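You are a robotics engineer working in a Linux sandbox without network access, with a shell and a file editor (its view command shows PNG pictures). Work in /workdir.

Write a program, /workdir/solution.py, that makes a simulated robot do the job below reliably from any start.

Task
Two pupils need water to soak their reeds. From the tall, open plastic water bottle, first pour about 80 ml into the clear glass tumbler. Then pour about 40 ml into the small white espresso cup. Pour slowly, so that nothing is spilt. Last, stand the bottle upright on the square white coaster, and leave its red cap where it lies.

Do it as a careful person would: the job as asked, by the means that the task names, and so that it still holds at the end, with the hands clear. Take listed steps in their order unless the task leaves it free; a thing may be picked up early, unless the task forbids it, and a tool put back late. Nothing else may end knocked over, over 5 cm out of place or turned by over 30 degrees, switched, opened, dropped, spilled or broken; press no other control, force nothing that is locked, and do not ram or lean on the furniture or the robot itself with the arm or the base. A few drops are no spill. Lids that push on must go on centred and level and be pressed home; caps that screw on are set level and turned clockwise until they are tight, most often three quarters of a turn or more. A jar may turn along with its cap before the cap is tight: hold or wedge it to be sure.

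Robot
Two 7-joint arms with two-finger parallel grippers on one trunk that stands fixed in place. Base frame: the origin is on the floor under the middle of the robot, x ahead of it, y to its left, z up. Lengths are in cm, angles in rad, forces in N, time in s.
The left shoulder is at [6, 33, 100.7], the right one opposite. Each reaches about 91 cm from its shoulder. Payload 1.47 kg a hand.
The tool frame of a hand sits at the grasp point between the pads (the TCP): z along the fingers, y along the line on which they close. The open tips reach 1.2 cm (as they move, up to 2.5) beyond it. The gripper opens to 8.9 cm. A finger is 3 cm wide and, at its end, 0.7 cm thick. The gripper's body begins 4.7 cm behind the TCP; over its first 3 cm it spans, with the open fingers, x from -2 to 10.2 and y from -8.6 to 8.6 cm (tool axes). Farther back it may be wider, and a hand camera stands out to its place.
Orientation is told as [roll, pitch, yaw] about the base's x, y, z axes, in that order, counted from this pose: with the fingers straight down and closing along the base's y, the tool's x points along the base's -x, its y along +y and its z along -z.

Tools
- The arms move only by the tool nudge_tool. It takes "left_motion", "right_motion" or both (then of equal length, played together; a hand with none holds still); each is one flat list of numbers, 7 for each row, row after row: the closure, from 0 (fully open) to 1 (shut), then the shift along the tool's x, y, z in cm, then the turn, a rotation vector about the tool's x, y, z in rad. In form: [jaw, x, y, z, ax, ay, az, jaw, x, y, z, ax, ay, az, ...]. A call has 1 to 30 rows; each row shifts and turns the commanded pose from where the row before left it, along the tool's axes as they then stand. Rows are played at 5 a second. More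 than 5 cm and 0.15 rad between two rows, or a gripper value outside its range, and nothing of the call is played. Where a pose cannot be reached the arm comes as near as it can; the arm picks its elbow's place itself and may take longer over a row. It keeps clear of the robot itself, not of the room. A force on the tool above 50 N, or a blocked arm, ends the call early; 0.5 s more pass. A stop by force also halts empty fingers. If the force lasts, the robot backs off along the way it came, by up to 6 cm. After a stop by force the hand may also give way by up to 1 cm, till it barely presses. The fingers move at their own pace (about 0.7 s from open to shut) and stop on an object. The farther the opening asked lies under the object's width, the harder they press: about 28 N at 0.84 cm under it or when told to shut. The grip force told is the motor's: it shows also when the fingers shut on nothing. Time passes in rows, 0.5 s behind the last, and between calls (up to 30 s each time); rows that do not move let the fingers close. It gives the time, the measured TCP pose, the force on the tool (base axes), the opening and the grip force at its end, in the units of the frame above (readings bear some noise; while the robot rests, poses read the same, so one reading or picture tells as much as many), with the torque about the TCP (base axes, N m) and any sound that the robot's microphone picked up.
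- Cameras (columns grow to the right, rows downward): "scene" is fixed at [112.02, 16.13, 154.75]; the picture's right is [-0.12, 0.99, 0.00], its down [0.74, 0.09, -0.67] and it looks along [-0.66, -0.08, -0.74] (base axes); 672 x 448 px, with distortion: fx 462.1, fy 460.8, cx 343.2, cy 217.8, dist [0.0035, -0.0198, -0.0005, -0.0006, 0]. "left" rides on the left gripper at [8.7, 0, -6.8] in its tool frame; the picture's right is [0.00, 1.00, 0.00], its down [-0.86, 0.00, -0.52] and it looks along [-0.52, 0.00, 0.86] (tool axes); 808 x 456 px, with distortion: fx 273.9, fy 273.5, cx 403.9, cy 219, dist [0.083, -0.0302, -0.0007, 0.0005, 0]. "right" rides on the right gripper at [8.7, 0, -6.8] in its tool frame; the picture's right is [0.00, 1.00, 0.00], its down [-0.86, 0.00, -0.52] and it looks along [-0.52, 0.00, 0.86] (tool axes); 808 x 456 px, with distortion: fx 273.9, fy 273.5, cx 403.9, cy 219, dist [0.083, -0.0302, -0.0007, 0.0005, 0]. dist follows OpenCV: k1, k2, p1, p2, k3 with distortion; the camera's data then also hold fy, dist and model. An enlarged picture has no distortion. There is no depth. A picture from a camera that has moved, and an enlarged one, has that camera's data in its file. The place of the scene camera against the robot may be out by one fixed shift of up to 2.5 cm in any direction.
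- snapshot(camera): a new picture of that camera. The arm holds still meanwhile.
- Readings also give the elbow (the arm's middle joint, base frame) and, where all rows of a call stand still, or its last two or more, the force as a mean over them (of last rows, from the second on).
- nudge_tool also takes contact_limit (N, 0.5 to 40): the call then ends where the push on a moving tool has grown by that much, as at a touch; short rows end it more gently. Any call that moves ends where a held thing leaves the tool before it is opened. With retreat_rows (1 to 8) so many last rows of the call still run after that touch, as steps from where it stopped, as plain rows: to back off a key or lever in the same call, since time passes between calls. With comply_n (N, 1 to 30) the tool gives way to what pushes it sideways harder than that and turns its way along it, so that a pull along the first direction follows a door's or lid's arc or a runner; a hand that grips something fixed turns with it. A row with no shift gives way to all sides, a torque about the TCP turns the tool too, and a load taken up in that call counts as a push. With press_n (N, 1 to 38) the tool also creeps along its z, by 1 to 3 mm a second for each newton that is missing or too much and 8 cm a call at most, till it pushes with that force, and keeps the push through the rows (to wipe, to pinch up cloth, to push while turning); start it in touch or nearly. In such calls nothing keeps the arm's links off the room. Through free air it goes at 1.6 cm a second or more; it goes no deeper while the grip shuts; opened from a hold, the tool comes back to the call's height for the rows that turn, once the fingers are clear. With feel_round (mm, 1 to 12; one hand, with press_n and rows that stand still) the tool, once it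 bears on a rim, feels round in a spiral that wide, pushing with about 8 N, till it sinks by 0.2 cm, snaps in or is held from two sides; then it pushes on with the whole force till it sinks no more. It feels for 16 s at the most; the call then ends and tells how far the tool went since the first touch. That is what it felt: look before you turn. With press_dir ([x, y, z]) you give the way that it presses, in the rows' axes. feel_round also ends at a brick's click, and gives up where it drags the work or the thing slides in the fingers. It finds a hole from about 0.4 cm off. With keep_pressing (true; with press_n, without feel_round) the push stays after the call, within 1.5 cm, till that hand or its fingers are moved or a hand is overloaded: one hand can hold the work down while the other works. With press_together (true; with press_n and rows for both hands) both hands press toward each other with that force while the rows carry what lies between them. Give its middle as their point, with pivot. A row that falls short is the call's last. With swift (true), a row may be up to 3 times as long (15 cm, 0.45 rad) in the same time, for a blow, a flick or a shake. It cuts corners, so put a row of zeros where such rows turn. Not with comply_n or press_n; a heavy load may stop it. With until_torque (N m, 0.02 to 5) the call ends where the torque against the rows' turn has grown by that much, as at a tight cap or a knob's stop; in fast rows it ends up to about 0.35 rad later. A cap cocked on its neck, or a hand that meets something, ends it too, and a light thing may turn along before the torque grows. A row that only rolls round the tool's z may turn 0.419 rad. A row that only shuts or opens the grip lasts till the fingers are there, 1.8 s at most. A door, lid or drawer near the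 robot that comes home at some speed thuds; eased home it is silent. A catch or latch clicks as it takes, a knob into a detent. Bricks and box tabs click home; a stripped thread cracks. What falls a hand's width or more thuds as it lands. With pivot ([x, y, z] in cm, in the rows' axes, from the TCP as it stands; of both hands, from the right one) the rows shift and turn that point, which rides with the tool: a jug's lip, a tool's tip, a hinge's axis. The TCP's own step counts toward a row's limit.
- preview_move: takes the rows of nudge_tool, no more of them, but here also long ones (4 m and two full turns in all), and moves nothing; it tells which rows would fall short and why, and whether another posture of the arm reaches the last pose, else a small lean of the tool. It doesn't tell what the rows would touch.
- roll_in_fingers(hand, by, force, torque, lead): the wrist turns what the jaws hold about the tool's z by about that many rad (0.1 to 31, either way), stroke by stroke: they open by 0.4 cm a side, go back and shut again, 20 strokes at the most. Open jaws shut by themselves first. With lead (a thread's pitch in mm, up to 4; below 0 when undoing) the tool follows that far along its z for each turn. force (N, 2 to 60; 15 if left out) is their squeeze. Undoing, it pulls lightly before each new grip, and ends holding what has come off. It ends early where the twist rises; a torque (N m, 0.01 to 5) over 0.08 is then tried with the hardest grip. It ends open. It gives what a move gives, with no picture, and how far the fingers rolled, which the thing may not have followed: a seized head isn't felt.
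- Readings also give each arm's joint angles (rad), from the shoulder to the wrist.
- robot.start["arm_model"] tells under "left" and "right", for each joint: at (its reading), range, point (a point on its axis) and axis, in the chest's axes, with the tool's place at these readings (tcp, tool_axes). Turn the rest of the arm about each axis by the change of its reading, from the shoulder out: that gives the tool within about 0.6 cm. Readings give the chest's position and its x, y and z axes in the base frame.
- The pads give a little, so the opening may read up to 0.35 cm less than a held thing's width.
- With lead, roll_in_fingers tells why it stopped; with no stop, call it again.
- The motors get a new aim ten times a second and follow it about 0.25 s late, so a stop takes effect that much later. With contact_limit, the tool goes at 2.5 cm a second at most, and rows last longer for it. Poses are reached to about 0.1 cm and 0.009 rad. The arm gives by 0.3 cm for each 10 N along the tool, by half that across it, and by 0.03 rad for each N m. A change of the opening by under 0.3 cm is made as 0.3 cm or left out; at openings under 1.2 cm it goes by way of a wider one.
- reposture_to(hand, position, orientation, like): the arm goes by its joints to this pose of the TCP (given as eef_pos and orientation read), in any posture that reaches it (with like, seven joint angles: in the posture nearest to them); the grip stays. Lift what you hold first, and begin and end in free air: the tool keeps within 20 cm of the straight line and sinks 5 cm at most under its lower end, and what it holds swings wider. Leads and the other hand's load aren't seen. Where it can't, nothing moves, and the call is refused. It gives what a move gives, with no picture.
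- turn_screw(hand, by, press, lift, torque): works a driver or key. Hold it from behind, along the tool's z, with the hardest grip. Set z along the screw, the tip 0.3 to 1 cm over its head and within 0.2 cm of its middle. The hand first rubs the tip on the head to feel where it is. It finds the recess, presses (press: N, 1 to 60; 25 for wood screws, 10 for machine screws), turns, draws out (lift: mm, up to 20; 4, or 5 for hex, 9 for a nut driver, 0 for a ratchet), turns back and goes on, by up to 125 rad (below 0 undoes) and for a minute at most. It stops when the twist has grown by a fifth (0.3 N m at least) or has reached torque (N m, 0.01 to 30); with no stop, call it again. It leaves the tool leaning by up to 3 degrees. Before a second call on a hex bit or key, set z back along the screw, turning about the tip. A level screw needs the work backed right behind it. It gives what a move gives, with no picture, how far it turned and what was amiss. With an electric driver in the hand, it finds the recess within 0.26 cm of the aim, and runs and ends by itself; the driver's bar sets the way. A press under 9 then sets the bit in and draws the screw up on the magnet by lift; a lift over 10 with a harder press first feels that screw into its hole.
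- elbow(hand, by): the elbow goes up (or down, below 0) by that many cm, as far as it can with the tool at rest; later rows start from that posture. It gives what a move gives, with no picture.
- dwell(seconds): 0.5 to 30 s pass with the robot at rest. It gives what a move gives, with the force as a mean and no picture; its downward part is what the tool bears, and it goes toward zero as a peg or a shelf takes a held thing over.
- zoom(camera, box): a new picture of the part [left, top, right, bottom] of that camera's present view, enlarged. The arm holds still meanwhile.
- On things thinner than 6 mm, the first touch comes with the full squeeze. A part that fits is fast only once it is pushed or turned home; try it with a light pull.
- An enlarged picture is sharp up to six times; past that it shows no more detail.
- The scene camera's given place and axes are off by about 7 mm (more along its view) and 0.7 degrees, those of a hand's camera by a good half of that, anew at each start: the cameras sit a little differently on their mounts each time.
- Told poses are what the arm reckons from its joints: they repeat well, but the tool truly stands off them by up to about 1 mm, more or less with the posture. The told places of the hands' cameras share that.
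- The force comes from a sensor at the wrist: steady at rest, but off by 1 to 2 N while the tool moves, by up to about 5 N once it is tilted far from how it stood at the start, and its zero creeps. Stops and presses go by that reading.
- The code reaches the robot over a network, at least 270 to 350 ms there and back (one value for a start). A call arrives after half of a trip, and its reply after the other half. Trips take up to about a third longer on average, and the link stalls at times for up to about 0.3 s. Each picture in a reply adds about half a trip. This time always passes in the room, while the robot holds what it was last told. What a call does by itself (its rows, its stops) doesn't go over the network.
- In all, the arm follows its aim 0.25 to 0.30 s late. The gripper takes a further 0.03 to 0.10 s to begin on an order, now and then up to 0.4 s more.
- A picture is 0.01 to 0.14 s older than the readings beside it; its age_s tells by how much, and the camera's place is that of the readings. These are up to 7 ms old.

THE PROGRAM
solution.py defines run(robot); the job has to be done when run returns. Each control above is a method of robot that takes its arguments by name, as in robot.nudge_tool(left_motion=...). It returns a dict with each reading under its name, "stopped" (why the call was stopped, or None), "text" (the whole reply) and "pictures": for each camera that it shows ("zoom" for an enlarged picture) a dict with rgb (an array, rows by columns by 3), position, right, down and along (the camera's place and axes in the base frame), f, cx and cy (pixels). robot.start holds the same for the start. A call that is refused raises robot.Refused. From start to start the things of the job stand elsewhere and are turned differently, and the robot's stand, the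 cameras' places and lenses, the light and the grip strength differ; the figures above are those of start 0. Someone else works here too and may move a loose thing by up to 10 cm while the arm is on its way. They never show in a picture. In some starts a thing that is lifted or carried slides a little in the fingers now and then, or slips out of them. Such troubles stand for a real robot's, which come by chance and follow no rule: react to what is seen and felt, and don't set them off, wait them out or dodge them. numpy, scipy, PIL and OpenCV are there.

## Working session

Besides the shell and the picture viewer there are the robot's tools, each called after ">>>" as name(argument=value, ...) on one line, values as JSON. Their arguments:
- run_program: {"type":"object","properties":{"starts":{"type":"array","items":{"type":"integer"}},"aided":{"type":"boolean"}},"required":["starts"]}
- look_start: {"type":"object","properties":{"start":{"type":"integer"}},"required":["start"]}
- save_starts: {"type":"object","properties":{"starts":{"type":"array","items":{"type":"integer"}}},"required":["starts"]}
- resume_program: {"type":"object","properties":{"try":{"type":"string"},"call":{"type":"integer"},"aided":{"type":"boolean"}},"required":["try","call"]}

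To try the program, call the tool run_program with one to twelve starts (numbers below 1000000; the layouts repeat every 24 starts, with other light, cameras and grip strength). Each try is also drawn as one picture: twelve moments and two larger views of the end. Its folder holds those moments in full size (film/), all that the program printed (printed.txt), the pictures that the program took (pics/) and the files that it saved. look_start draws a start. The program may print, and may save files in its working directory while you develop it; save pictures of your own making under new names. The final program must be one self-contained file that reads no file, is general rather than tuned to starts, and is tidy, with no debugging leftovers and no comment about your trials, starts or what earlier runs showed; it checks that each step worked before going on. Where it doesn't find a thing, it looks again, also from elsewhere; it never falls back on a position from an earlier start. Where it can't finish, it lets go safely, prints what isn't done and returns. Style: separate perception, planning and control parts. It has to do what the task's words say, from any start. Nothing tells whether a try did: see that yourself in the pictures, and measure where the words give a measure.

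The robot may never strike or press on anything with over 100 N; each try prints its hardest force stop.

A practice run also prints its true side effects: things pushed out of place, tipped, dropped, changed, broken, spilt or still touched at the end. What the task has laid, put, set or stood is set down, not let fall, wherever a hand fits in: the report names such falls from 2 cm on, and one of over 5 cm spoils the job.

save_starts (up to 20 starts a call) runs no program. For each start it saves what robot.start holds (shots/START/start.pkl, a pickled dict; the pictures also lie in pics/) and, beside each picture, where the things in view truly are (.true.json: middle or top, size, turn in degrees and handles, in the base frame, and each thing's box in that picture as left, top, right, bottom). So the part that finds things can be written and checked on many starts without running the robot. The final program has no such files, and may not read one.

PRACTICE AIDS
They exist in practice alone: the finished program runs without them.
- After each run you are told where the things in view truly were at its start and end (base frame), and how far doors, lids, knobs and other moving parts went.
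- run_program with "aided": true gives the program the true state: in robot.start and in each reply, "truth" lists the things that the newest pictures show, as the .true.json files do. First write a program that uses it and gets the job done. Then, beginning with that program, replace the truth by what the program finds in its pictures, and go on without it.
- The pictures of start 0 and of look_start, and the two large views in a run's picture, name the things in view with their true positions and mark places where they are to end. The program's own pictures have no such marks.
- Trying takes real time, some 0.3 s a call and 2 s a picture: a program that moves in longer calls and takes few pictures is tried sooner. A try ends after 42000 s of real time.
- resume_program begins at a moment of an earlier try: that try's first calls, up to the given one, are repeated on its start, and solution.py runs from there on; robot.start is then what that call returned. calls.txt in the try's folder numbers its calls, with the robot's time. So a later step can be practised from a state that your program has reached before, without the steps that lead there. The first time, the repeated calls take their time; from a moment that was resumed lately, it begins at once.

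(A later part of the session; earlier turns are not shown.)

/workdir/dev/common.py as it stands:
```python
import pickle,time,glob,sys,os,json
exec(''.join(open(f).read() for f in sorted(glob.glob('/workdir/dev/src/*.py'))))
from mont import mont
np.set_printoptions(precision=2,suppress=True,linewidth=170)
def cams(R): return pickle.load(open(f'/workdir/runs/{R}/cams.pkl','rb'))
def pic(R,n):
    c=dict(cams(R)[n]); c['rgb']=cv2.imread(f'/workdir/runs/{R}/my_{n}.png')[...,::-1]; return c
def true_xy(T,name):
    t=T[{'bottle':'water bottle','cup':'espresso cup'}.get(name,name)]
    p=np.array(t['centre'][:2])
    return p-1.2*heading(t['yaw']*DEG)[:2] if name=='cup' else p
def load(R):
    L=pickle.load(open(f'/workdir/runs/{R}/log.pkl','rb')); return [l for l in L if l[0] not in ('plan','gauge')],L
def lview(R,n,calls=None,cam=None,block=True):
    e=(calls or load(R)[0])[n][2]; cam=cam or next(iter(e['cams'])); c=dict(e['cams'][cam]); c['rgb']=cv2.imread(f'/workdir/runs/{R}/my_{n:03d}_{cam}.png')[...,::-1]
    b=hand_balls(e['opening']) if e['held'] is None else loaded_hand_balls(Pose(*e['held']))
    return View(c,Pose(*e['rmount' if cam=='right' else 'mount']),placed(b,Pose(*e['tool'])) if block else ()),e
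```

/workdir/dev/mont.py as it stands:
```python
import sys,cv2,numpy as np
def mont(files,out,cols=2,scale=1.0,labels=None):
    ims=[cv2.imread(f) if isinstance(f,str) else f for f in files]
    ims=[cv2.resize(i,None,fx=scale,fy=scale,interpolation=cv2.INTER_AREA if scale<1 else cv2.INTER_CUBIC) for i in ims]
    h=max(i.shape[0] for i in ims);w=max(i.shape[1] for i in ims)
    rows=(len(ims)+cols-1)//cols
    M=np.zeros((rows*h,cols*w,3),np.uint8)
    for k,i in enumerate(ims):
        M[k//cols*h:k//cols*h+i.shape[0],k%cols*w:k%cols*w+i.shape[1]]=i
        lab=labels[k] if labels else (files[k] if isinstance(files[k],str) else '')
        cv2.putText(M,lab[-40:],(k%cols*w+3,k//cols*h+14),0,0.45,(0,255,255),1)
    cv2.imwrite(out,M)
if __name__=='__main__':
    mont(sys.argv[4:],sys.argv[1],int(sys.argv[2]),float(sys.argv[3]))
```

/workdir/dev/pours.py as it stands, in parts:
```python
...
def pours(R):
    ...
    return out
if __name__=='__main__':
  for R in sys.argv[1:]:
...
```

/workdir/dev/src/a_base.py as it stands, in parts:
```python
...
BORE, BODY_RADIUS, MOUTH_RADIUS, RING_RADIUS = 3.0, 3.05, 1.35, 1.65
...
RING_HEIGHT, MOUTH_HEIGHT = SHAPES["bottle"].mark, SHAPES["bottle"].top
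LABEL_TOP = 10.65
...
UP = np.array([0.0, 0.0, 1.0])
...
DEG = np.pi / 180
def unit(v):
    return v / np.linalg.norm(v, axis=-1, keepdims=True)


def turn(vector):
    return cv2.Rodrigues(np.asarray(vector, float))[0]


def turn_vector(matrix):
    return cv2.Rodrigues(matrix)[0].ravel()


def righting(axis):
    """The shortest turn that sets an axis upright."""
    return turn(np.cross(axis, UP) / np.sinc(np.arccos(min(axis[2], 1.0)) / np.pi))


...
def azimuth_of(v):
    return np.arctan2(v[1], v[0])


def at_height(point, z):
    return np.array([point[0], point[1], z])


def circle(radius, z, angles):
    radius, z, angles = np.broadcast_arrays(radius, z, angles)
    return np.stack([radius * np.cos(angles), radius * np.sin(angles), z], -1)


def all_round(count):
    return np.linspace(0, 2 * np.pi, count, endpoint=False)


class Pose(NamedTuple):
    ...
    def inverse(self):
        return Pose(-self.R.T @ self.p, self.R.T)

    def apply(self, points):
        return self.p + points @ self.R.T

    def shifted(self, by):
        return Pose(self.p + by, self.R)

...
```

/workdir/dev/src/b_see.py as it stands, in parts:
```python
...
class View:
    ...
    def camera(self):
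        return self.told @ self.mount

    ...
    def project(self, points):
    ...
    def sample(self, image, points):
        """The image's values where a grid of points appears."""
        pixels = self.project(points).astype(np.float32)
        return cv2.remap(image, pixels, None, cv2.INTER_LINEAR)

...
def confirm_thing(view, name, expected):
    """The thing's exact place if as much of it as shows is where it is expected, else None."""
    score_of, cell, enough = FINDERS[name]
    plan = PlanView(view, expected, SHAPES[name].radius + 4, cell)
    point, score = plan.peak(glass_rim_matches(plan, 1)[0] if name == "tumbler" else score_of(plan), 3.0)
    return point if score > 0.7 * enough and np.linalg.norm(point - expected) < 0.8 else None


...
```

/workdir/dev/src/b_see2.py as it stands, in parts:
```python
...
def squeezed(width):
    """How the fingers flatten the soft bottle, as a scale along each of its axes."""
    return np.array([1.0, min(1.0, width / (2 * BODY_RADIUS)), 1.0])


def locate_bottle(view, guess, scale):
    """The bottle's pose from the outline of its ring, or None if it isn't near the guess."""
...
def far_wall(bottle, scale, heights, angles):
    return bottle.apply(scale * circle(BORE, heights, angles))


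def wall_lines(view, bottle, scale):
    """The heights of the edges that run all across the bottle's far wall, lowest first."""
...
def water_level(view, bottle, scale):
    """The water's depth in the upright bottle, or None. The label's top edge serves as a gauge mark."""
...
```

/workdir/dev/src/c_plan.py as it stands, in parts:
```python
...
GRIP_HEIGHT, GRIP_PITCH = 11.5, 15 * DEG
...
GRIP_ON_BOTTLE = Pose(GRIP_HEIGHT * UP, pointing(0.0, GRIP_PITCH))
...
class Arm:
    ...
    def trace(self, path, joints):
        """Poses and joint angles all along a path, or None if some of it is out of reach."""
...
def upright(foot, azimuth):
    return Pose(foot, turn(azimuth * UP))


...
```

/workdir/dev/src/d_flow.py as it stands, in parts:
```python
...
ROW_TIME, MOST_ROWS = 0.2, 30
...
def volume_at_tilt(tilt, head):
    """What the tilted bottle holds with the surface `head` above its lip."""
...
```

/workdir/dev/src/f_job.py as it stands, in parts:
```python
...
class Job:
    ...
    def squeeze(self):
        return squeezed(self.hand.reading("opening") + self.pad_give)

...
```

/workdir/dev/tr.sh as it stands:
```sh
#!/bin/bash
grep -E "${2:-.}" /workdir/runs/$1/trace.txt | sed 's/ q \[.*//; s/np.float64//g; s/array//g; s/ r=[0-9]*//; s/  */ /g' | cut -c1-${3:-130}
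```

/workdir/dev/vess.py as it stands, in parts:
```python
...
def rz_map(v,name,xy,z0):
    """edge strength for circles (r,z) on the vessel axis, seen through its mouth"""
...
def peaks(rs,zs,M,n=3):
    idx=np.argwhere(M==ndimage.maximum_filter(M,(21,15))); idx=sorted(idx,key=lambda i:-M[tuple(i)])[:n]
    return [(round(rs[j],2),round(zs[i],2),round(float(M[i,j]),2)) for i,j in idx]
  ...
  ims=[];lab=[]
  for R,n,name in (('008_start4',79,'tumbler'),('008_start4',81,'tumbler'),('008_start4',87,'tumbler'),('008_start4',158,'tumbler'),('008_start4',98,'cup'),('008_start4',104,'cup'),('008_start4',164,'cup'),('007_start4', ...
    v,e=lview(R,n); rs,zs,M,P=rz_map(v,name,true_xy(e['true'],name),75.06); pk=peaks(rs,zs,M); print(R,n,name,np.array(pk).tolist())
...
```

View /workdir/dev/m1.png

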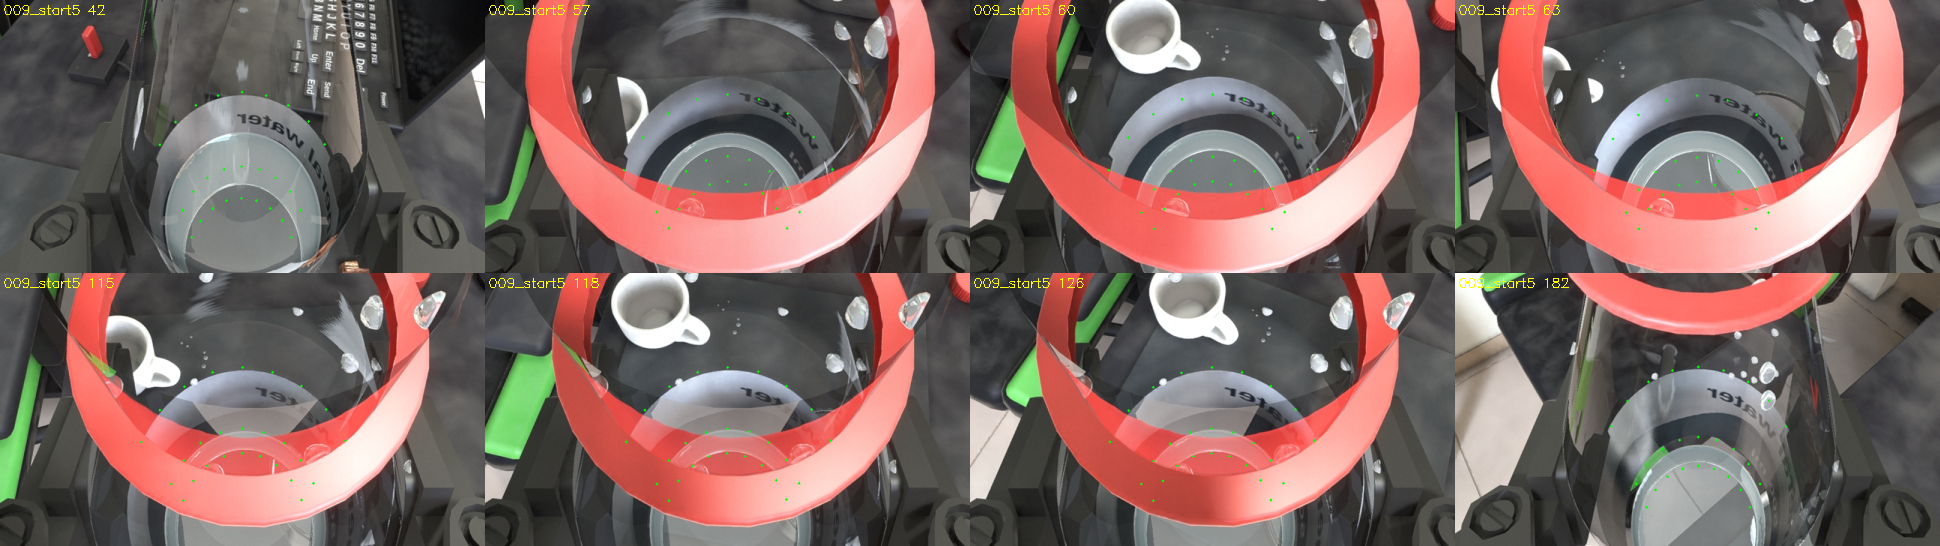

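```bash
cd /workdir/dev; cat > vv.py <<'E'
from vess import *
ims=[];lab=[]
for R in sys.argv[1:]:
    calls,L=load(R)
    for l in open(f'/workdir/runs/{R}/trace.txt'):
        if 'VERIFY' in l:
            n=int(l.split()[0][1:]); name=l.split()[-1]
            v,e=lview(R,n,calls); rs,zs,M,P=rz_map(v,name,true_xy(e['true'],name),75.1); pk=peaks(rs,zs,M); print(R,n,name,np.array(pk).tolist())
            im=v.rgb.astype(np.uint8)[...,::-1].copy()
            for (r,z,_),c in zip(pk,((0,0,255),(0,255,0),(255,0,0))):
                for p in v.project(at_height(P,75.1+z)+circle(r,0,all_round(24))): cv2.circle(im,tuple(np.int32(p.round())),2,c,-1)
            c=np.int32(v.project(at_height(P,79))); x=np.clip(c[0]-230,0,max(0,im.shape[1]-460)); ims.append(im[:,x:x+460]); lab.append(f'{R} {n}')
mont(ims,'m1.png',3,0.9,lab)
E
python vv.py 009_start6 009_start1 009_start5; python - <<'E'
import json,glob
d=json.load(open(glob.glob('/workdir/shots/5/pics/*scene*.true.json')[0]))
for t in (d if isinstance(d,list) else d.get('things',d)):
    if t['name'] in('water bottle','tumbler','espresso cup','mouse mat','coaster'): print(t)
E
```

```text
009_start6 113 tumbler [[3.28, 4.06, 0.59], [3.46, 3.46, 0.56], [3.41, 2.56, 0.52]]
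009_start6 116 tumbler [[3.33, 3.76, 0.56], [2.24, 5.04, 0.44], [2.53, 4.72, 0.44]]
009_start6 119 cup [[2.47, 3.72, 0.68], [2.44, 4.54, 0.58], [2.6, 3.88, 0.56]]
009_start1 113 tumbler [[3.36, 4.26, 0.68], [3.19, 2.98, 0.53], [3.53, 1.72, 0.49]]
009_start1 116 tumbler [[3.3, 4.0, 0.49], [3.07, 4.28, 0.47], [3.48, 3.78, 0.46]]
009_start1 119 cup [[2.44, 4.02, 0.7], [2.43, 4.74, 0.59], [1.63, 2.3, 0.36]]
009_start5 202 tumbler [[3.36, 4.46, 0.65], [3.21, 2.74, 0.51], [3.37, 2.98, 0.45]]
009_start5 205 tumbler [[3.26, 4.3, 0.51], [3.42, 4.08, 0.5], [3.56, 3.88, 0.48]]
009_start5 208 cup [[2.43, 3.78, 0.62], [2.44, 4.9, 0.59], [2.55, 4.3, 0.57]]
{'name': 'water bottle', 'centre': [66.0, -3.3, 85.6], 'size': [6.2, 6.2, 21.3], 'yaw': -21.0, 'tilt': 0, 'foot_top_z': [75.0, 96.3], 'box': [249, 194, 285, 272]}
{'name': 'tumbler', 'centre': [72.7, 17.4, 79.9], 'size': [8.0, 7.8, 9.2], 'yaw': 77.0, 'tilt': 0, 'foot_top_z': [75.3, 84.5], 'box': [323, 275, 363, 329]}
{'name': 'espresso cup', 'centre': [90.2, 19.4, 78.1], 'size': [8.4, 6.0, 5.6], 'yaw': -153.0, 'tilt': 0, 'foot_top_z': [75.3, 80.9], 'handles': [[86.7, 17.6, 79.0]], 'box': [299, 366, 334, 415]}
{'name': 'coaster', 'centre': [50.2, -2.8, 75.1], 'size': [8.5, 10.0, 0.3], 'yaw': 57.0, 'tilt': 0, 'foot_top_z': [75.0, 75.3], 'box': [278, 198, 328, 235]}
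```

View /workdir/dev/m1.png

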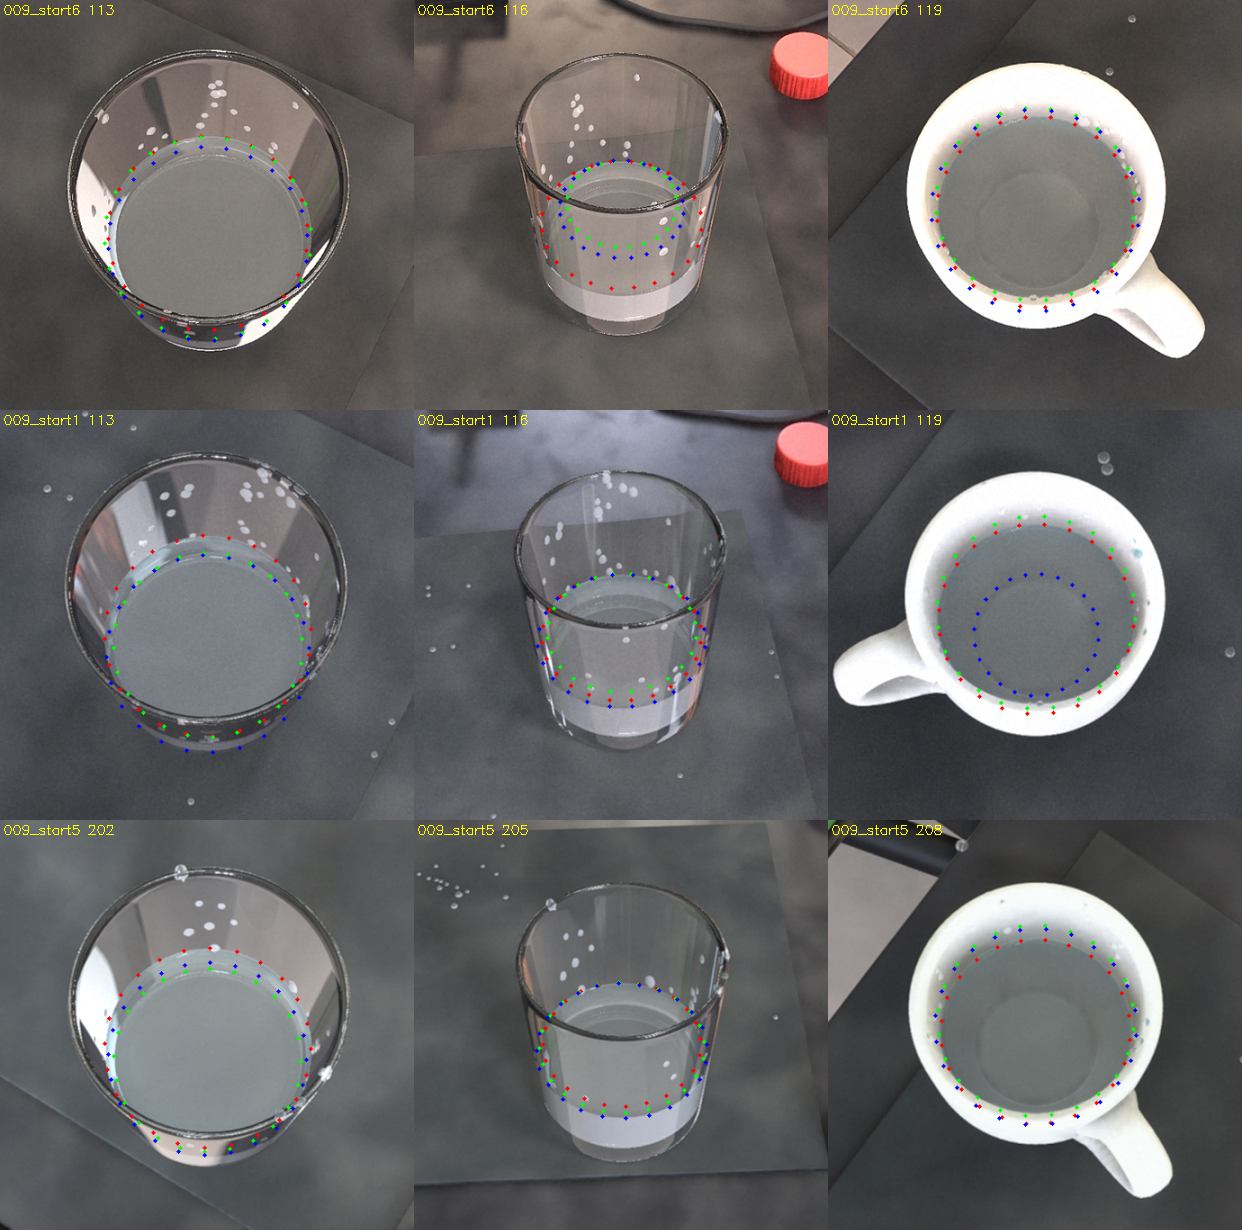

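```bash
cd /workdir/dev; cat > t19.py <<'E'
from common import *
ims=[];lab=[]
for R,n in (('009_start6',116),('009_start1',116),('009_start5',205)):
    v,e=lview(R,n); P=at_height(true_xy(e['true'],'tumbler'),75.1+9.4); P=confirm_thing(v,'tumbler',P)
    f=unit(at_height(P-v.camera.p,0)); img=np.log(cv2.GaussianBlur(v.rgb,(0,0),0.6)+20)
    zs=np.arange(-0.5,6,0.02)[:,None]; a0=azimuth_of(f); row=[]
    for side,a in (('back',a0),('front',a0+np.pi)):
        A=a+np.linspace(-60,60,300)*DEG
        pts=at_height(P,75.1)+circle(3.3,zs,A); s=v.sample(img,pts)
        g=np.linalg.norm(ndimage.gaussian_filter1d(s[:,100:200].mean(1),1.5,axis=0,order=1),axis=-1)/0.02
        pk=np.flatnonzero((g==ndimage.maximum_filter1d(g,11))&(g>0.25)); print(R,side,[(round(zs[k,0],2).item(),round(g[k].item(),1)) for k in pk])
        row.append(v.sample(v.rgb,pts)[::-1,:,::-1].astype(np.uint8))
    d=at_height(P,78)-v.camera.p; print(' dz/dr',-d[2]/np.hypot(*d[:2]))
    ims.append(np.hstack(row)); lab.append(R)
mont(ims,'m1.png',3,0.8,lab)
E
python t19.py
```

```text
009_start6 back [(-0.2, 0.4), (0.1, 4.4), (0.52, 2.9), (0.8, 1.0), (1.64, 1.7), (2.2, 0.4), (2.6, 2.4), (3.1, 0.3), (3.34, 0.3), (3.78, 4.2), (4.06, 0.6), (4.42, 0.7), (4.62, 0.7), (4.9, 0.5), (5.08, 0.6), (5.4, 0.7)]
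009_start6 front [(-0.24, 0.3), (0.12, 6.9), (0.56, 0.3), (1.24, 6.5), (1.56, 0.7), (3.16, 3.2), (3.4, 0.3)]
 dz/dr 1.3353652385366894
009_start1 back [(-0.44, 0.4), (-0.14, 0.3), (0.28, 3.2), (0.62, 2.8), (1.68, 1.4), (2.14, 0.3), (2.28, 0.4), (2.64, 1.6), (3.24, 0.3), (3.6, 0.8), (3.98, 2.3), (4.48, 0.8), (4.68, 0.4), (4.84, 0.7), (5.3, 0.4), (5.46, 0.3), (5.74, 0.5)]
009_start1 front [(0.06, 0.7), (0.36, 1.4), (1.3, 4.6), (1.62, 0.7), (3.4, 2.1), (5.4, 0.5)]
 dz/dr 1.3302081567449175
009_start5 back [(0.16, 3.7), (0.54, 2.4), (1.7, 1.1), (2.06, 0.3), (2.36, 0.3), (2.74, 2.1), (3.0, 0.7), (3.28, 0.3), (3.76, 0.3), (4.2, 2.9), (4.86, 0.4)]
009_start5 front [(-0.08, 0.6), (0.12, 3.3), (1.24, 4.9), (3.56, 2.8), (3.98, 0.3)]
 dz/dr 1.335718205357865
```

View /workdir/dev/m1.png

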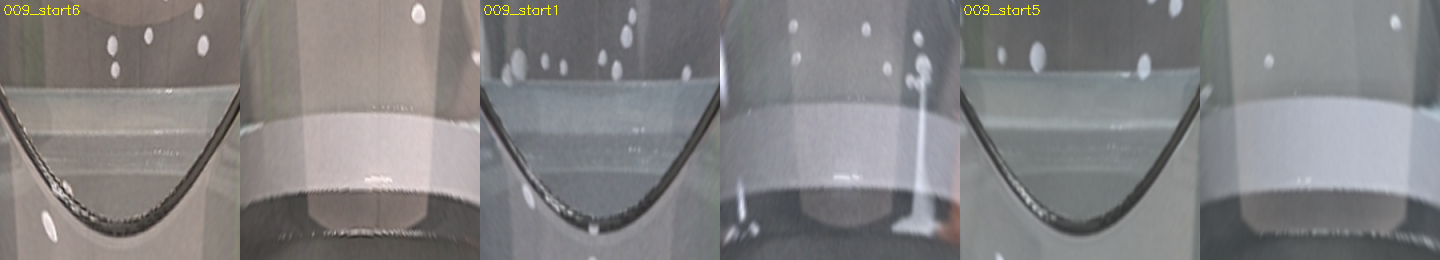

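```bash
cd /workdir/dev; cat > fitflow.py <<'E'
from pours import *
import common
def data(runs):
    D=[]
    for R,k in runs:
        P=pours(R)
        for p in P:
            i=0; off=[]; gaps_=[]
            for c,n,a,b,t0,t1 in p['rows']:
                off.append(b-p['tilts'][i+n-1]/DEG); i+=n
            p['off']=np.mean(off)*DEG; p['pause']=p['rows'][-1][5]-p['rows'][-1][4]-p['rows'][-1][1]*0.2 if len(p['rows'])>1 else 0.9
        if R=='009_start5': D+= [(R,218.5*k,P[:2],89*k),(R,129.5*k,P[2:],35.9*k)]
        else: D+=[(R,p['v']*k,[p],(p['v']-p['left'])*k) for p in P if p['left']]
    return D
T=np.arange(60,110,0.25)*DEG; H=np.linspace(0,2.4,25)
def table(bores):
    common.BOTTLE_BORES=bores; return np.array([common.volume_at_tilt(t,H) for t in T])
def sim(v,p,tab,q,useoff,lag=0):
    tilts=p['tilts']+useoff*p['off']; rows=np.arange(len(tilts)); ends=(rows+1)*ROW_TIME+rows//MOST_ROWS*p['pause']
    times=np.column_stack([ends-0.999*ROW_TIME,ends]).ravel(); s=None
    for t in np.interp(np.arange(0,ends[-1]+0.5,0.05),times,np.r_[tilts[0],np.repeat(tilts,2)[:-1]]):
        s=t if s is None or lag<=0.01 else s+(t-s)*(1-np.exp(-0.05/lag))
        x=(s-T[0])/(T[1]-T[0]); i=int(x); row=tab[i]*(1-(x-i))+tab[i+1]*(x-i)
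        v-=0.05*q(np.interp(v,row,H),s)
    return v
if __name__=='__main__':
  k=(3.05/3)**2
  D=data([(R,k) for R in ('008_start4','009_start6','009_start1','009_start5')]+[(R,1) for R in sys.argv[1:]])
  tab=table((2.65,3.05,3.05,2.9,2.6,1.28,1.28))
  print([d[0][4:] for d in D]); print(np.array([d[1] for d in D]).round(0)); print(np.array([d[3] for d in D]))
  models={'W':([19],lambda x:lambda h,t:x[0]*h**2),
   'W,p':([19,2],lambda x:lambda h,t:x[0]*h**x[1]),
   'W,h0':([19,0],lambda x:lambda h,t:x[0]*max(h-x[1],0)**2*(h>0)),
   'W1.5':([19],lambda x:lambda h,t:x[0]*h**1.5),
   'W,p,t':([19,2,0],lambda x:lambda h,t:x[0]*h**x[1]*np.exp(x[2]*(t/DEG-90)))}
  for u in (0,1):
    for nm,(x0,f) in models.items():
        def res(x):
            out=[]
            for R,v,P,got in D:
                w=v
                for p in P: w=sim(w,p,tab,f(x),u)
                out.append(got-(v-w))
            return np.array(out)
        r=least_squares(res,x0,diff_step=1e-3); print(u,nm,r.x.round(3).tolist(),'rms %.2f'%np.sqrt(np.mean(r.fun**2)),r.fun.round(1))
E
python fitflow.py
```

```text
['start4', 'start4', 'start6', 'start6', 'start6', 'start1', 'start1', 'start1', 'start5', 'start5']
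[236. 161. 214. 138. 103. 223. 149. 138. 226. 134.]
[75.7  35.97 75.54 34.87  4.88 74.04 10.31 39.16 91.99 37.11]
0 W [17.322] rms 3.30 [ 3.9  2.2 -1.8 -2.2 -0.5 -3.3  2.9  2.  -4.9  5.7]
0 W,p [22.274, 2.854] rms 3.01 [ 2.1  1.1 -2.4 -2.7  0.3 -4.   3.5  1.6 -1.   6.3]
0 W,h0 [31.688, 0.19] rms 3.03 [ 2.2  1.2 -2.6 -2.5  0.3 -4.2  3.5  1.8 -0.8  6.2]
0 W1.5 [14.859] rms 3.94 [ 5.7  3.  -0.9 -2.2 -1.1 -2.5  2.4  2.  -8.1  5. ]
0 W,p,t [20.7, 2.791, 0.032] rms 2.90 [ 3.5  0.7 -2.1 -3.8 -0.1 -3.3  3.5  0.5 -0.7  5.4]
1 W [17.508] rms 3.34 [ 3.8  1.9  0.9 -0.9 -0.  -2.1  2.5  1.1 -8.2  3.6]
1 W,p [31.967, 4.049] rms 2.00 [ 0.9 -0.8  0.5 -1.5  1.4 -2.8  3.3 -0.3 -0.8  3.8]
1 W,h0 [57.92, 0.33] rms 2.01 [ 0.9 -0.4  0.1 -1.5  1.4 -3.1  3.4 -0.1 -0.6  3.7]
1 W1.5 [14.964] rms 4.32 [  5.6   2.7   1.5  -0.9  -0.7  -1.3   2.    1.2 -11.2   3.2]
1 W,p,t [29.576, 3.92, 0.02] rms 1.96 [ 1.6 -0.8  0.7 -2.   1.2 -2.4  3.3 -0.8 -0.8  3.3]
```

```bash
cd /workdir/dev; cat > ed.py <<'E'
def sub(f,a,b,n=1):
    f=f if '/' in f or f.endswith('.py') else [g for g in __import__('glob').glob('/workdir/dev/src/*.py') if g.split('/')[-1][:-3].endswith(f)][0]
    s=open(f).read(); assert s.count(a)==n,(f,s.count(a),a); open(f,'w').write(s.replace(a,b))
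E
python - <<'E'
from ed import sub
sub('base','''def righting(axis):
    """The shortest turn that sets an axis upright."""
    return turn(np.cross(axis, UP) / np.sinc(np.arccos(min(axis[2], 1.0)) / np.pi))
''','''def aligning(axis, goal=UP):
    """The shortest turn that lays an axis along another."""
    return turn(np.cross(axis, goal) / np.sinc(np.arccos(min(axis @ goal, 1.0)) / np.pi))
''')
sub('job','righting(','aligning(',2)
sub('see2','''def locate_bottle(view, guess, scale):
    """The bottle's pose from the outline of its ring, or None if it isn't near the guess."""
''','''def locate_bottle(view, guess, scale, pivot=None):
    """The bottle's pose from the outline of its ring, or None if it isn't near the guess.

    With `pivot`, the bottle is taken to have turned about that point rather than shifted.
    """
''')
sub('see2','np.mgrid[-2:2:0.15,','np.mgrid[-3:2:0.15,')
sub('see2','''inside), 0])
''','''inside), 0])
    if pivot is not None:
        ring = Pose(ring.p, aligning(ring.R[:, 2], unit(ring.p - pivot)) @ ring.R)
''')
sub('job','locate_bottle(view, guess, self.squeeze())','locate_bottle(view, guess, self.squeeze(), guess.apply(GRIP_ON_BOTTLE.p))')
E
cat > t20.py <<'E'
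from common import *
def rel(h): r=GRIP_ON_BOTTLE@h; return r.apply(GRIP_HEIGHT*UP)-GRIP_HEIGHT*UP,turn_vector(r.R)/DEG
ims=[];lab=[]
for R,ns in (('009_start5',(54,56,59,66,101,114,130,170)),('008_start4',(115,146))):
  calls,L=load(R)
  for n in ns:
    v,e=lview(R,n,calls); tool=Pose(*e['tool']); g=tool@Pose(*e['held']); sc=squeezed(e['opening']+0.05); out=[]
    im=v.rgb.astype(np.uint8)[...,::-1].copy()
    for pv,c in ((None,(0,255,0)),(tool.p,(255,0,0))):
        b=locate_bottle(v,g,sc,pv)
        out.append(b and (rel(tool.inverse()@b)[1][1].round(1).item(),b.apply(10.65*UP)-e['true']['water bottle']['centre']))
        if b:
          for p in np.vstack([v.project(far_wall(b,sc,LABEL_TOP,np.linspace(-70,70,9)*DEG)),v.project(b.apply(sc*circle(RING_RADIUS,RING_HEIGHT,all_round(30))))]): cv2.circle(im,tuple(np.int32(p.round())),1,c,-1)
    print(R,n,e['opening'],out)
    if n in (54,56,114,130,146,66): ims.append(im[:330,200:620]); lab.append(f'{R} {n}')
mont(ims,'m1.png',3,1.2,lab)
E
python t20.py
```

```text
009_start5 54 5.61 [(-0.7, array([-0.03, -0.07, -0.02])), (-0.7, array([-0.03, -0.07, -0.02]))]
009_start5 56 5.52 [(-12.3, array([-0.21,  0.14,  0.04])), (-12.3, array([-0.21,  0.14,  0.04]))]
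009_start5 59 5.52 [(-12.4, array([-0.25,  0.08,  0.07])), (-12.4, array([-0.25,  0.08,  0.07]))]
009_start5 66 5.52 [(-13.0, array([-0.22,  0.1 ,  0.01])), (-13.0, array([-0.22,  0.1 ,  0.01]))]
009_start5 101 5.48 [(-5.2, array([-0.21,  0.12,  0.1 ])), (-5.2, array([-0.21,  0.12,  0.1 ]))]
009_start5 114 5.52 [(-9.7, array([-0.17,  0.05,  0.12])), (-9.7, array([-0.17,  0.06,  0.12]))]
009_start5 130 5.48 [(-11.4, array([-0.29,  0.34,  0.14])), (-11.4, array([-0.26,  0.37,  0.14]))]
009_start5 170 5.52 [(-4.3, array([-0.15, -0.11,  0.04])), (-4.3, array([-0.15, -0.11,  0.04]))]
008_start4 115 5.47 [(-10.8, array([-0.25, -0.05,  0.33])), (-10.8, array([-0.25, -0.05,  0.33]))]
008_start4 146 5.47 [(-12.3, array([-0.36,  0.34,  0.15])), (-12.3, array([-0.36,  0.35,  0.15]))]
```

View /workdir/dev/m1.png

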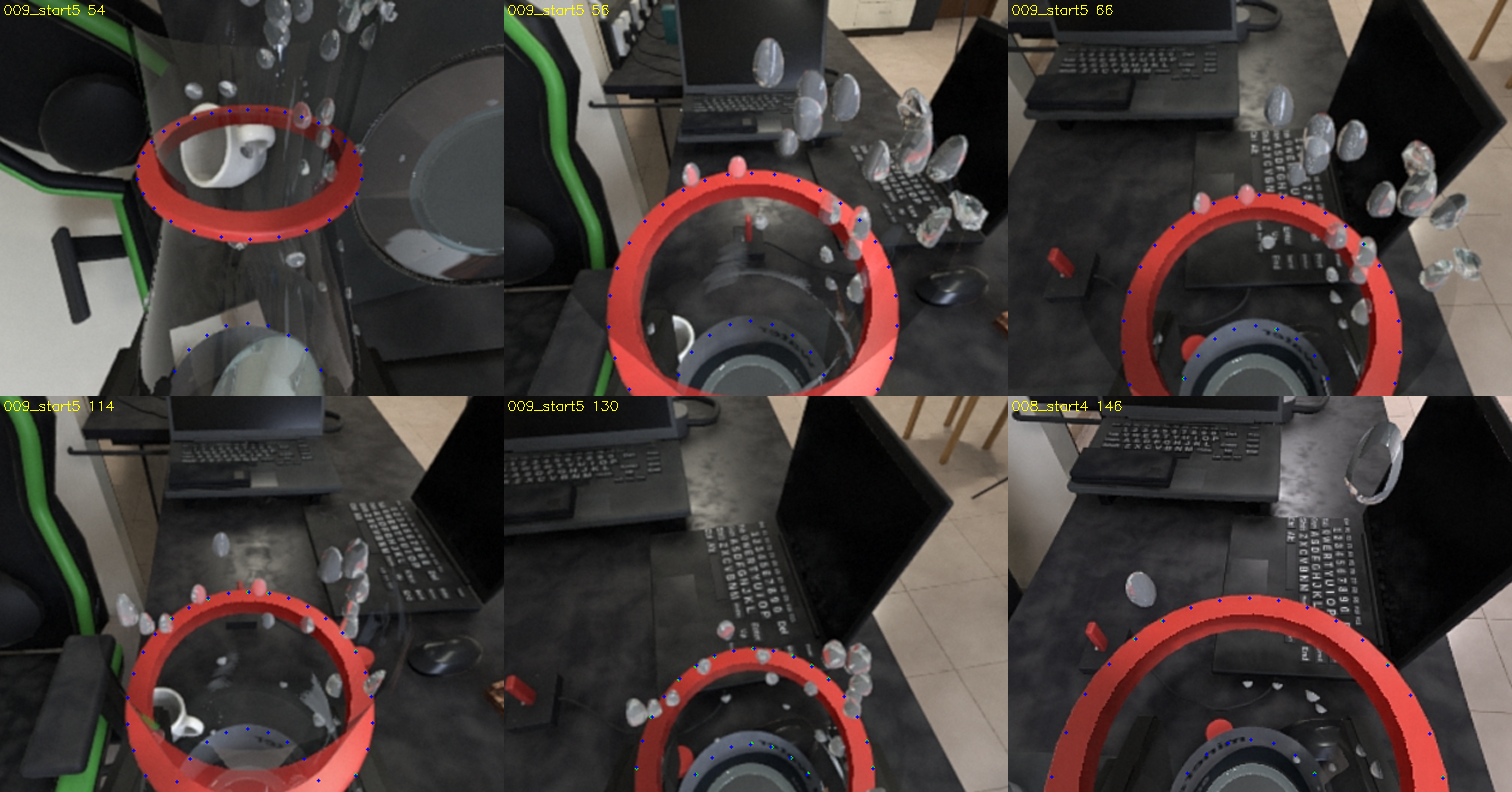

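```bash
cd /workdir/dev; python - <<'E'
from common import *
calls,L=load('008_start4')
for n in (35,36,37,38,39):
    e=calls[n][2]; print(n,calls[n][0],e.get('left_eef_pos'),e.get('left_opening'),e.get('left_gripper_force'),e.get('left_contact_force'),e['true']['water bottle']['centre'])
r=np.array(calls[37][1]['left_motion']).reshape(-1,7); print(np.cumsum(np.linalg.norm(r[:,1:4],axis=1)))
print(calls[37][2]['text'][:500])
E
./tr.sh 009_start6 "lines|level|width"; ./tr.sh 009_start1 "lines|level|width|hold" | awk 'NR%1==0' | grep -v "hold \[ *-\?0.[01][0-9]* " | head -40; for r in 005_start2 006_start3; do ./tr.sh $r "GAUGE"; done
```

```text
35 nudge_tool [69.71, 1.91, 88.02] 5.51 11.8 [-0.2, 0.0, -2.1] [69.9, 1.8, 87.0]
36 snapshot None None None None [69.9, 1.8, 87.0]
37 nudge_tool [69.77, 1.95, 97.32] 5.04 0.0 [-0.4, 0.1, 0.3] [70.7, 2.0, 85.6]
38 nudge_tool [69.76, 1.93, 97.34] 5.83 0.0 [-0.4, 0.1, 0.4] [70.7, 2.0, 85.6]
39 nudge_tool [69.76, 1.93, 97.34] 6.44 0.0 [-0.4, 0.0, 0.3] [70.7, 2.0, 85.6]
[ 0.29  1.14  2.5   4.27  6.32  8.53 10.74 12.8  14.57 15.92 16.78 17.  ]
time_s: 92.7
left_eef_pos: [69.77, 1.95, 97.32]
left_orientation: [0.002, 1.309, 2.546]
left_contact_force: [-0.4, 0.1, 0.3]
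left_wrist_torque: [0.02, 0.01, 0.03]
left_opening: 5.04
left_gripper_force: 0.0
left_joint angles: [-0.271, 0.801, 0.874, 2.007, 0.007, -0.709, -0.611]
left_elbow: [29.61, 35.41, 118.71]
right_eef_pos: [35.99, -35.95, 119.95]
right_orientation: [-0.002, 0.002, 0.435]
right_contact_force: [0.0, 0.3, -0.1]
right_wrist_torque: [-0.02, 0.01, 0.0]
right_opening: 8.89
right_gri
#34 t=84.1 width 5.59 5.59
#39 t=93.9 lines [ 7.34 10.54]
#39 t=93.9 level ((7.48), (206.6))
#42 t=98.2 lines [ 7.4 10.58]
#42 t=98.2 level ((7.49), (206.8))
#57 t=140.6 lines [ 4.8 10.58]
#57 t=140.6 level ((4.9), (133.6))
#60 t=145.1 lines [ 4.86 10.62]
#60 t=145.1 level ((4.9), (133.6))
#74 t=183.8 lines [ 3.44 4.5 10.48]
#74 t=183.8 level ((3.72), (100.3))
#77 t=188.2 lines [ 3.52 4.62 10.54]
#77 t=188.2 level ((3.69), (99.5))
#90 t=222.2 lines [ 3.24 4.5 10.48]
#90 t=222.2 level ((3.53), (94.9))
#93 t=226.6 lines [ 3.38 4.62 10.54]
#93 t=226.6 level ((3.55), (95.5))
#34 t=84.7 width 5.609999999999999 5.51
#39 t=94.6 lines [ 7.64 10.52]
#39 t=94.6 level ((7.8), (215.7))
#42 t=99.0 lines [ 7.66 10.54]
#42 t=99.0 level ((7.79), (215.1))
#57 t=142.4 lines [ 5.2 10.62]
#57 t=142.4 level ((5.25), (143.4))
#60 t=147.0 lines [ 5.26 10.64]
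#60 t=147.0 level ((5.28), (144.2))
#73 t=180.1 lines [ 4.88 10.64]
#73 t=180.1 level ((4.91), (133.9))
#76 t=184.4 lines [ 4.96 10.68]
#76 t=184.4 level ((4.91), (133.7))
#90 t=222.0 lines [ 3.52 4.76 10.64]
#90 t=222.0 level ((3.54), (95.0))
#93 t=226.4 lines [ 3.66 4.86 10.68]
#93 t=226.4 level ((3.6), (96.8))
#40 t=96.3 GAUGE 239.08816391629233grep: /workdir/runs/005_start2/trace.txt: No such file or directory
```

```bash
cd /workdir/dev; cat > uw.py <<'E'
from common import *
def unwrap(R,n,calls):
    v,e=lview(R,n,calls,block=False); b=Pose(*e['tool'])@Pose(*e['held']); sc=squeezed(5.59)
    hs=np.arange(0.5,13,0.03)[:,None]; A=np.linspace(-70,70,141)*DEG
    im=v.sample(v.rgb,far_wall(b,sc,hs,A))[::-1,:,::-1].astype(np.uint8).copy()
    ls=wall_lines(v,b,sc)
    for h in ls: y=int(len(hs)-1-(h-0.5)/0.03); im[y,62:78]=(0,0,255)
    return im,ls,water_level(v,b,sc)
if __name__=='__main__':
    ims=[];lab=[]
    for a in sys.argv[1:]:
        R,*ns=a.split(','); calls,L=load(R)
        ns=[int(n) for n in ns] or [k for k,c in enumerate(calls) if c[0]=='zoom' and any('gauge' in w or 'level' in w for w in c[2]['where'])]
        for n in ns:
            im,ls,lv=unwrap(R,n,calls); ims.append(im); lab.append(f'{R[9:]}:{n} {lv and round(lv,2)}')
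    mont(ims,'m1.png',12,1,lab)
E
python uw.py 009_start6 009_start1 009_start5,39,42,179,182 008_start4,90,93,107,110
```

```text
(no output)
```

View /workdir/dev/m1.png

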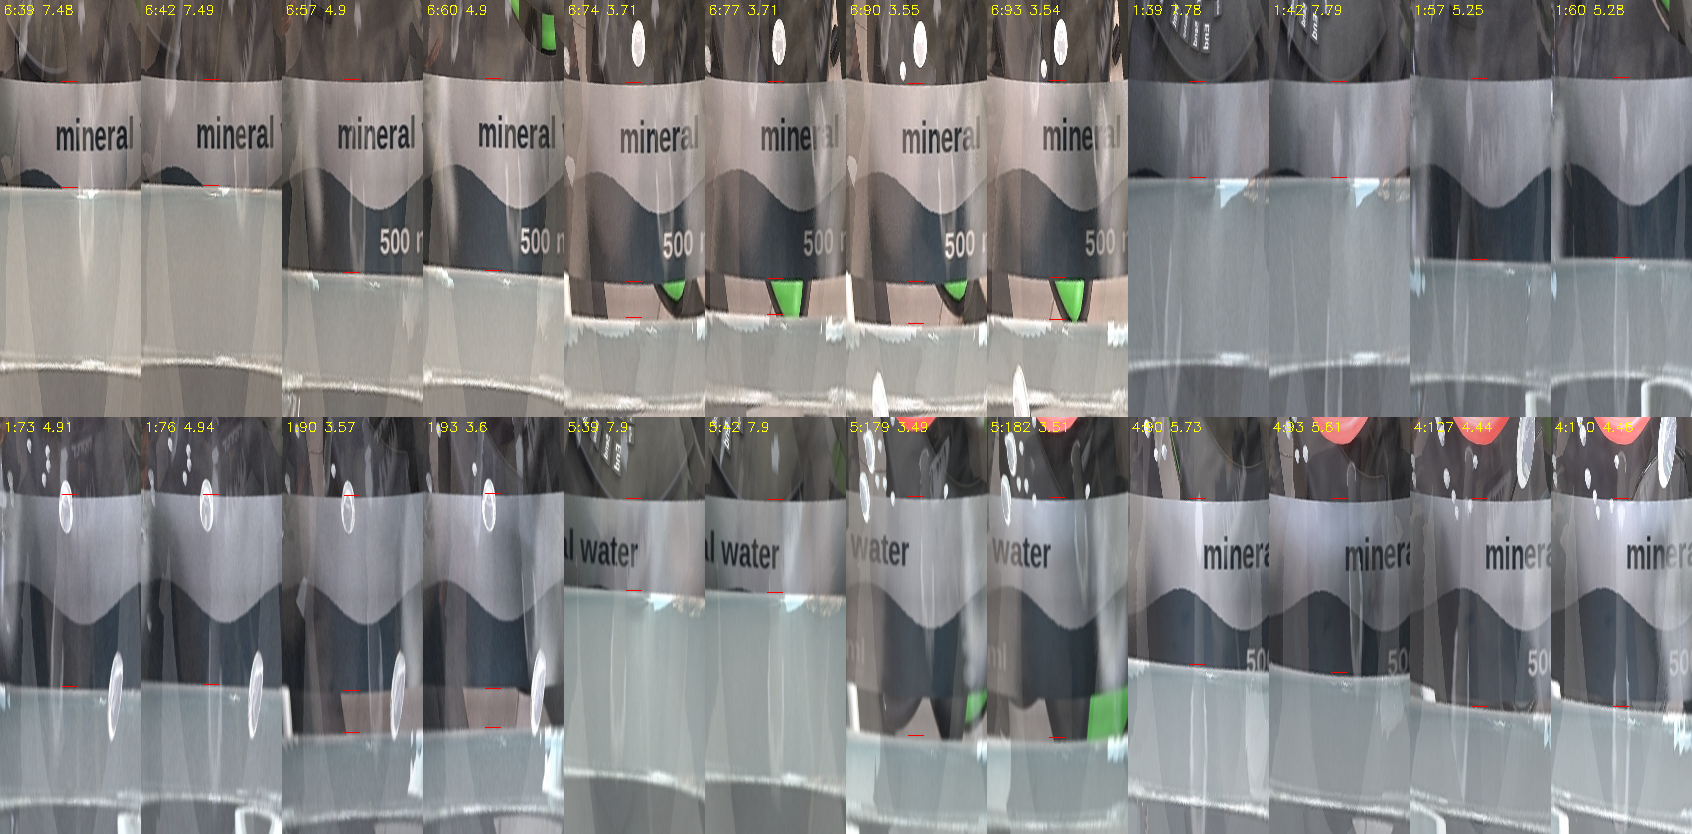

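```bash
cd /workdir/dev; cat > t21.py <<'E'
from common import *
def gz(R):
    calls,L=load(R); return [(R,k,calls) for k,c in enumerate(calls) if c[0]=='zoom' and any('gauge' in w for w in c[2].get('where',[]))]
items=[]
for R in ('006_start3','007_start4','008_start4','009_start6','009_start1','009_start5'):
    try: items+=gz(R)[::2]
    except Exception as ex: print(R,ex)
ims=[];lab=[]
for R,n,calls in items:
    v,e=lview(R,n,calls,block=False); b=Pose(*e['tool'])@Pose(*e['held']); sc=squeezed(5.59)
    hs=np.arange(0.5,13,0.04)[:,None]; A=np.linspace(-70,70,141)*DEG
    w=v.sample(v.rgb,far_wall(b,sc,hs,A)); l=np.log(w+20); g=np.median(l[...,1]-(l[...,0]+l[...,2])/2,axis=1); g2=np.median(l[...,1]-l[...,0],axis=1)
    im=w[::-1,:,::-1].astype(np.uint8).copy(); im[:,50]=0
    for q,c in ((g,(0,255,0)),(g2*0.5,(0,0,255))): cv2.polylines(im,[np.int32(np.c_[50+1000*q[::-1],np.arange(len(q))])],False,c)
    ims.append(im); lab.append(f'{R[9:]}:{n}')
mont(ims,'m1.png',10,1.1,lab)
E
python t21.py
```

```text
(no output)
```

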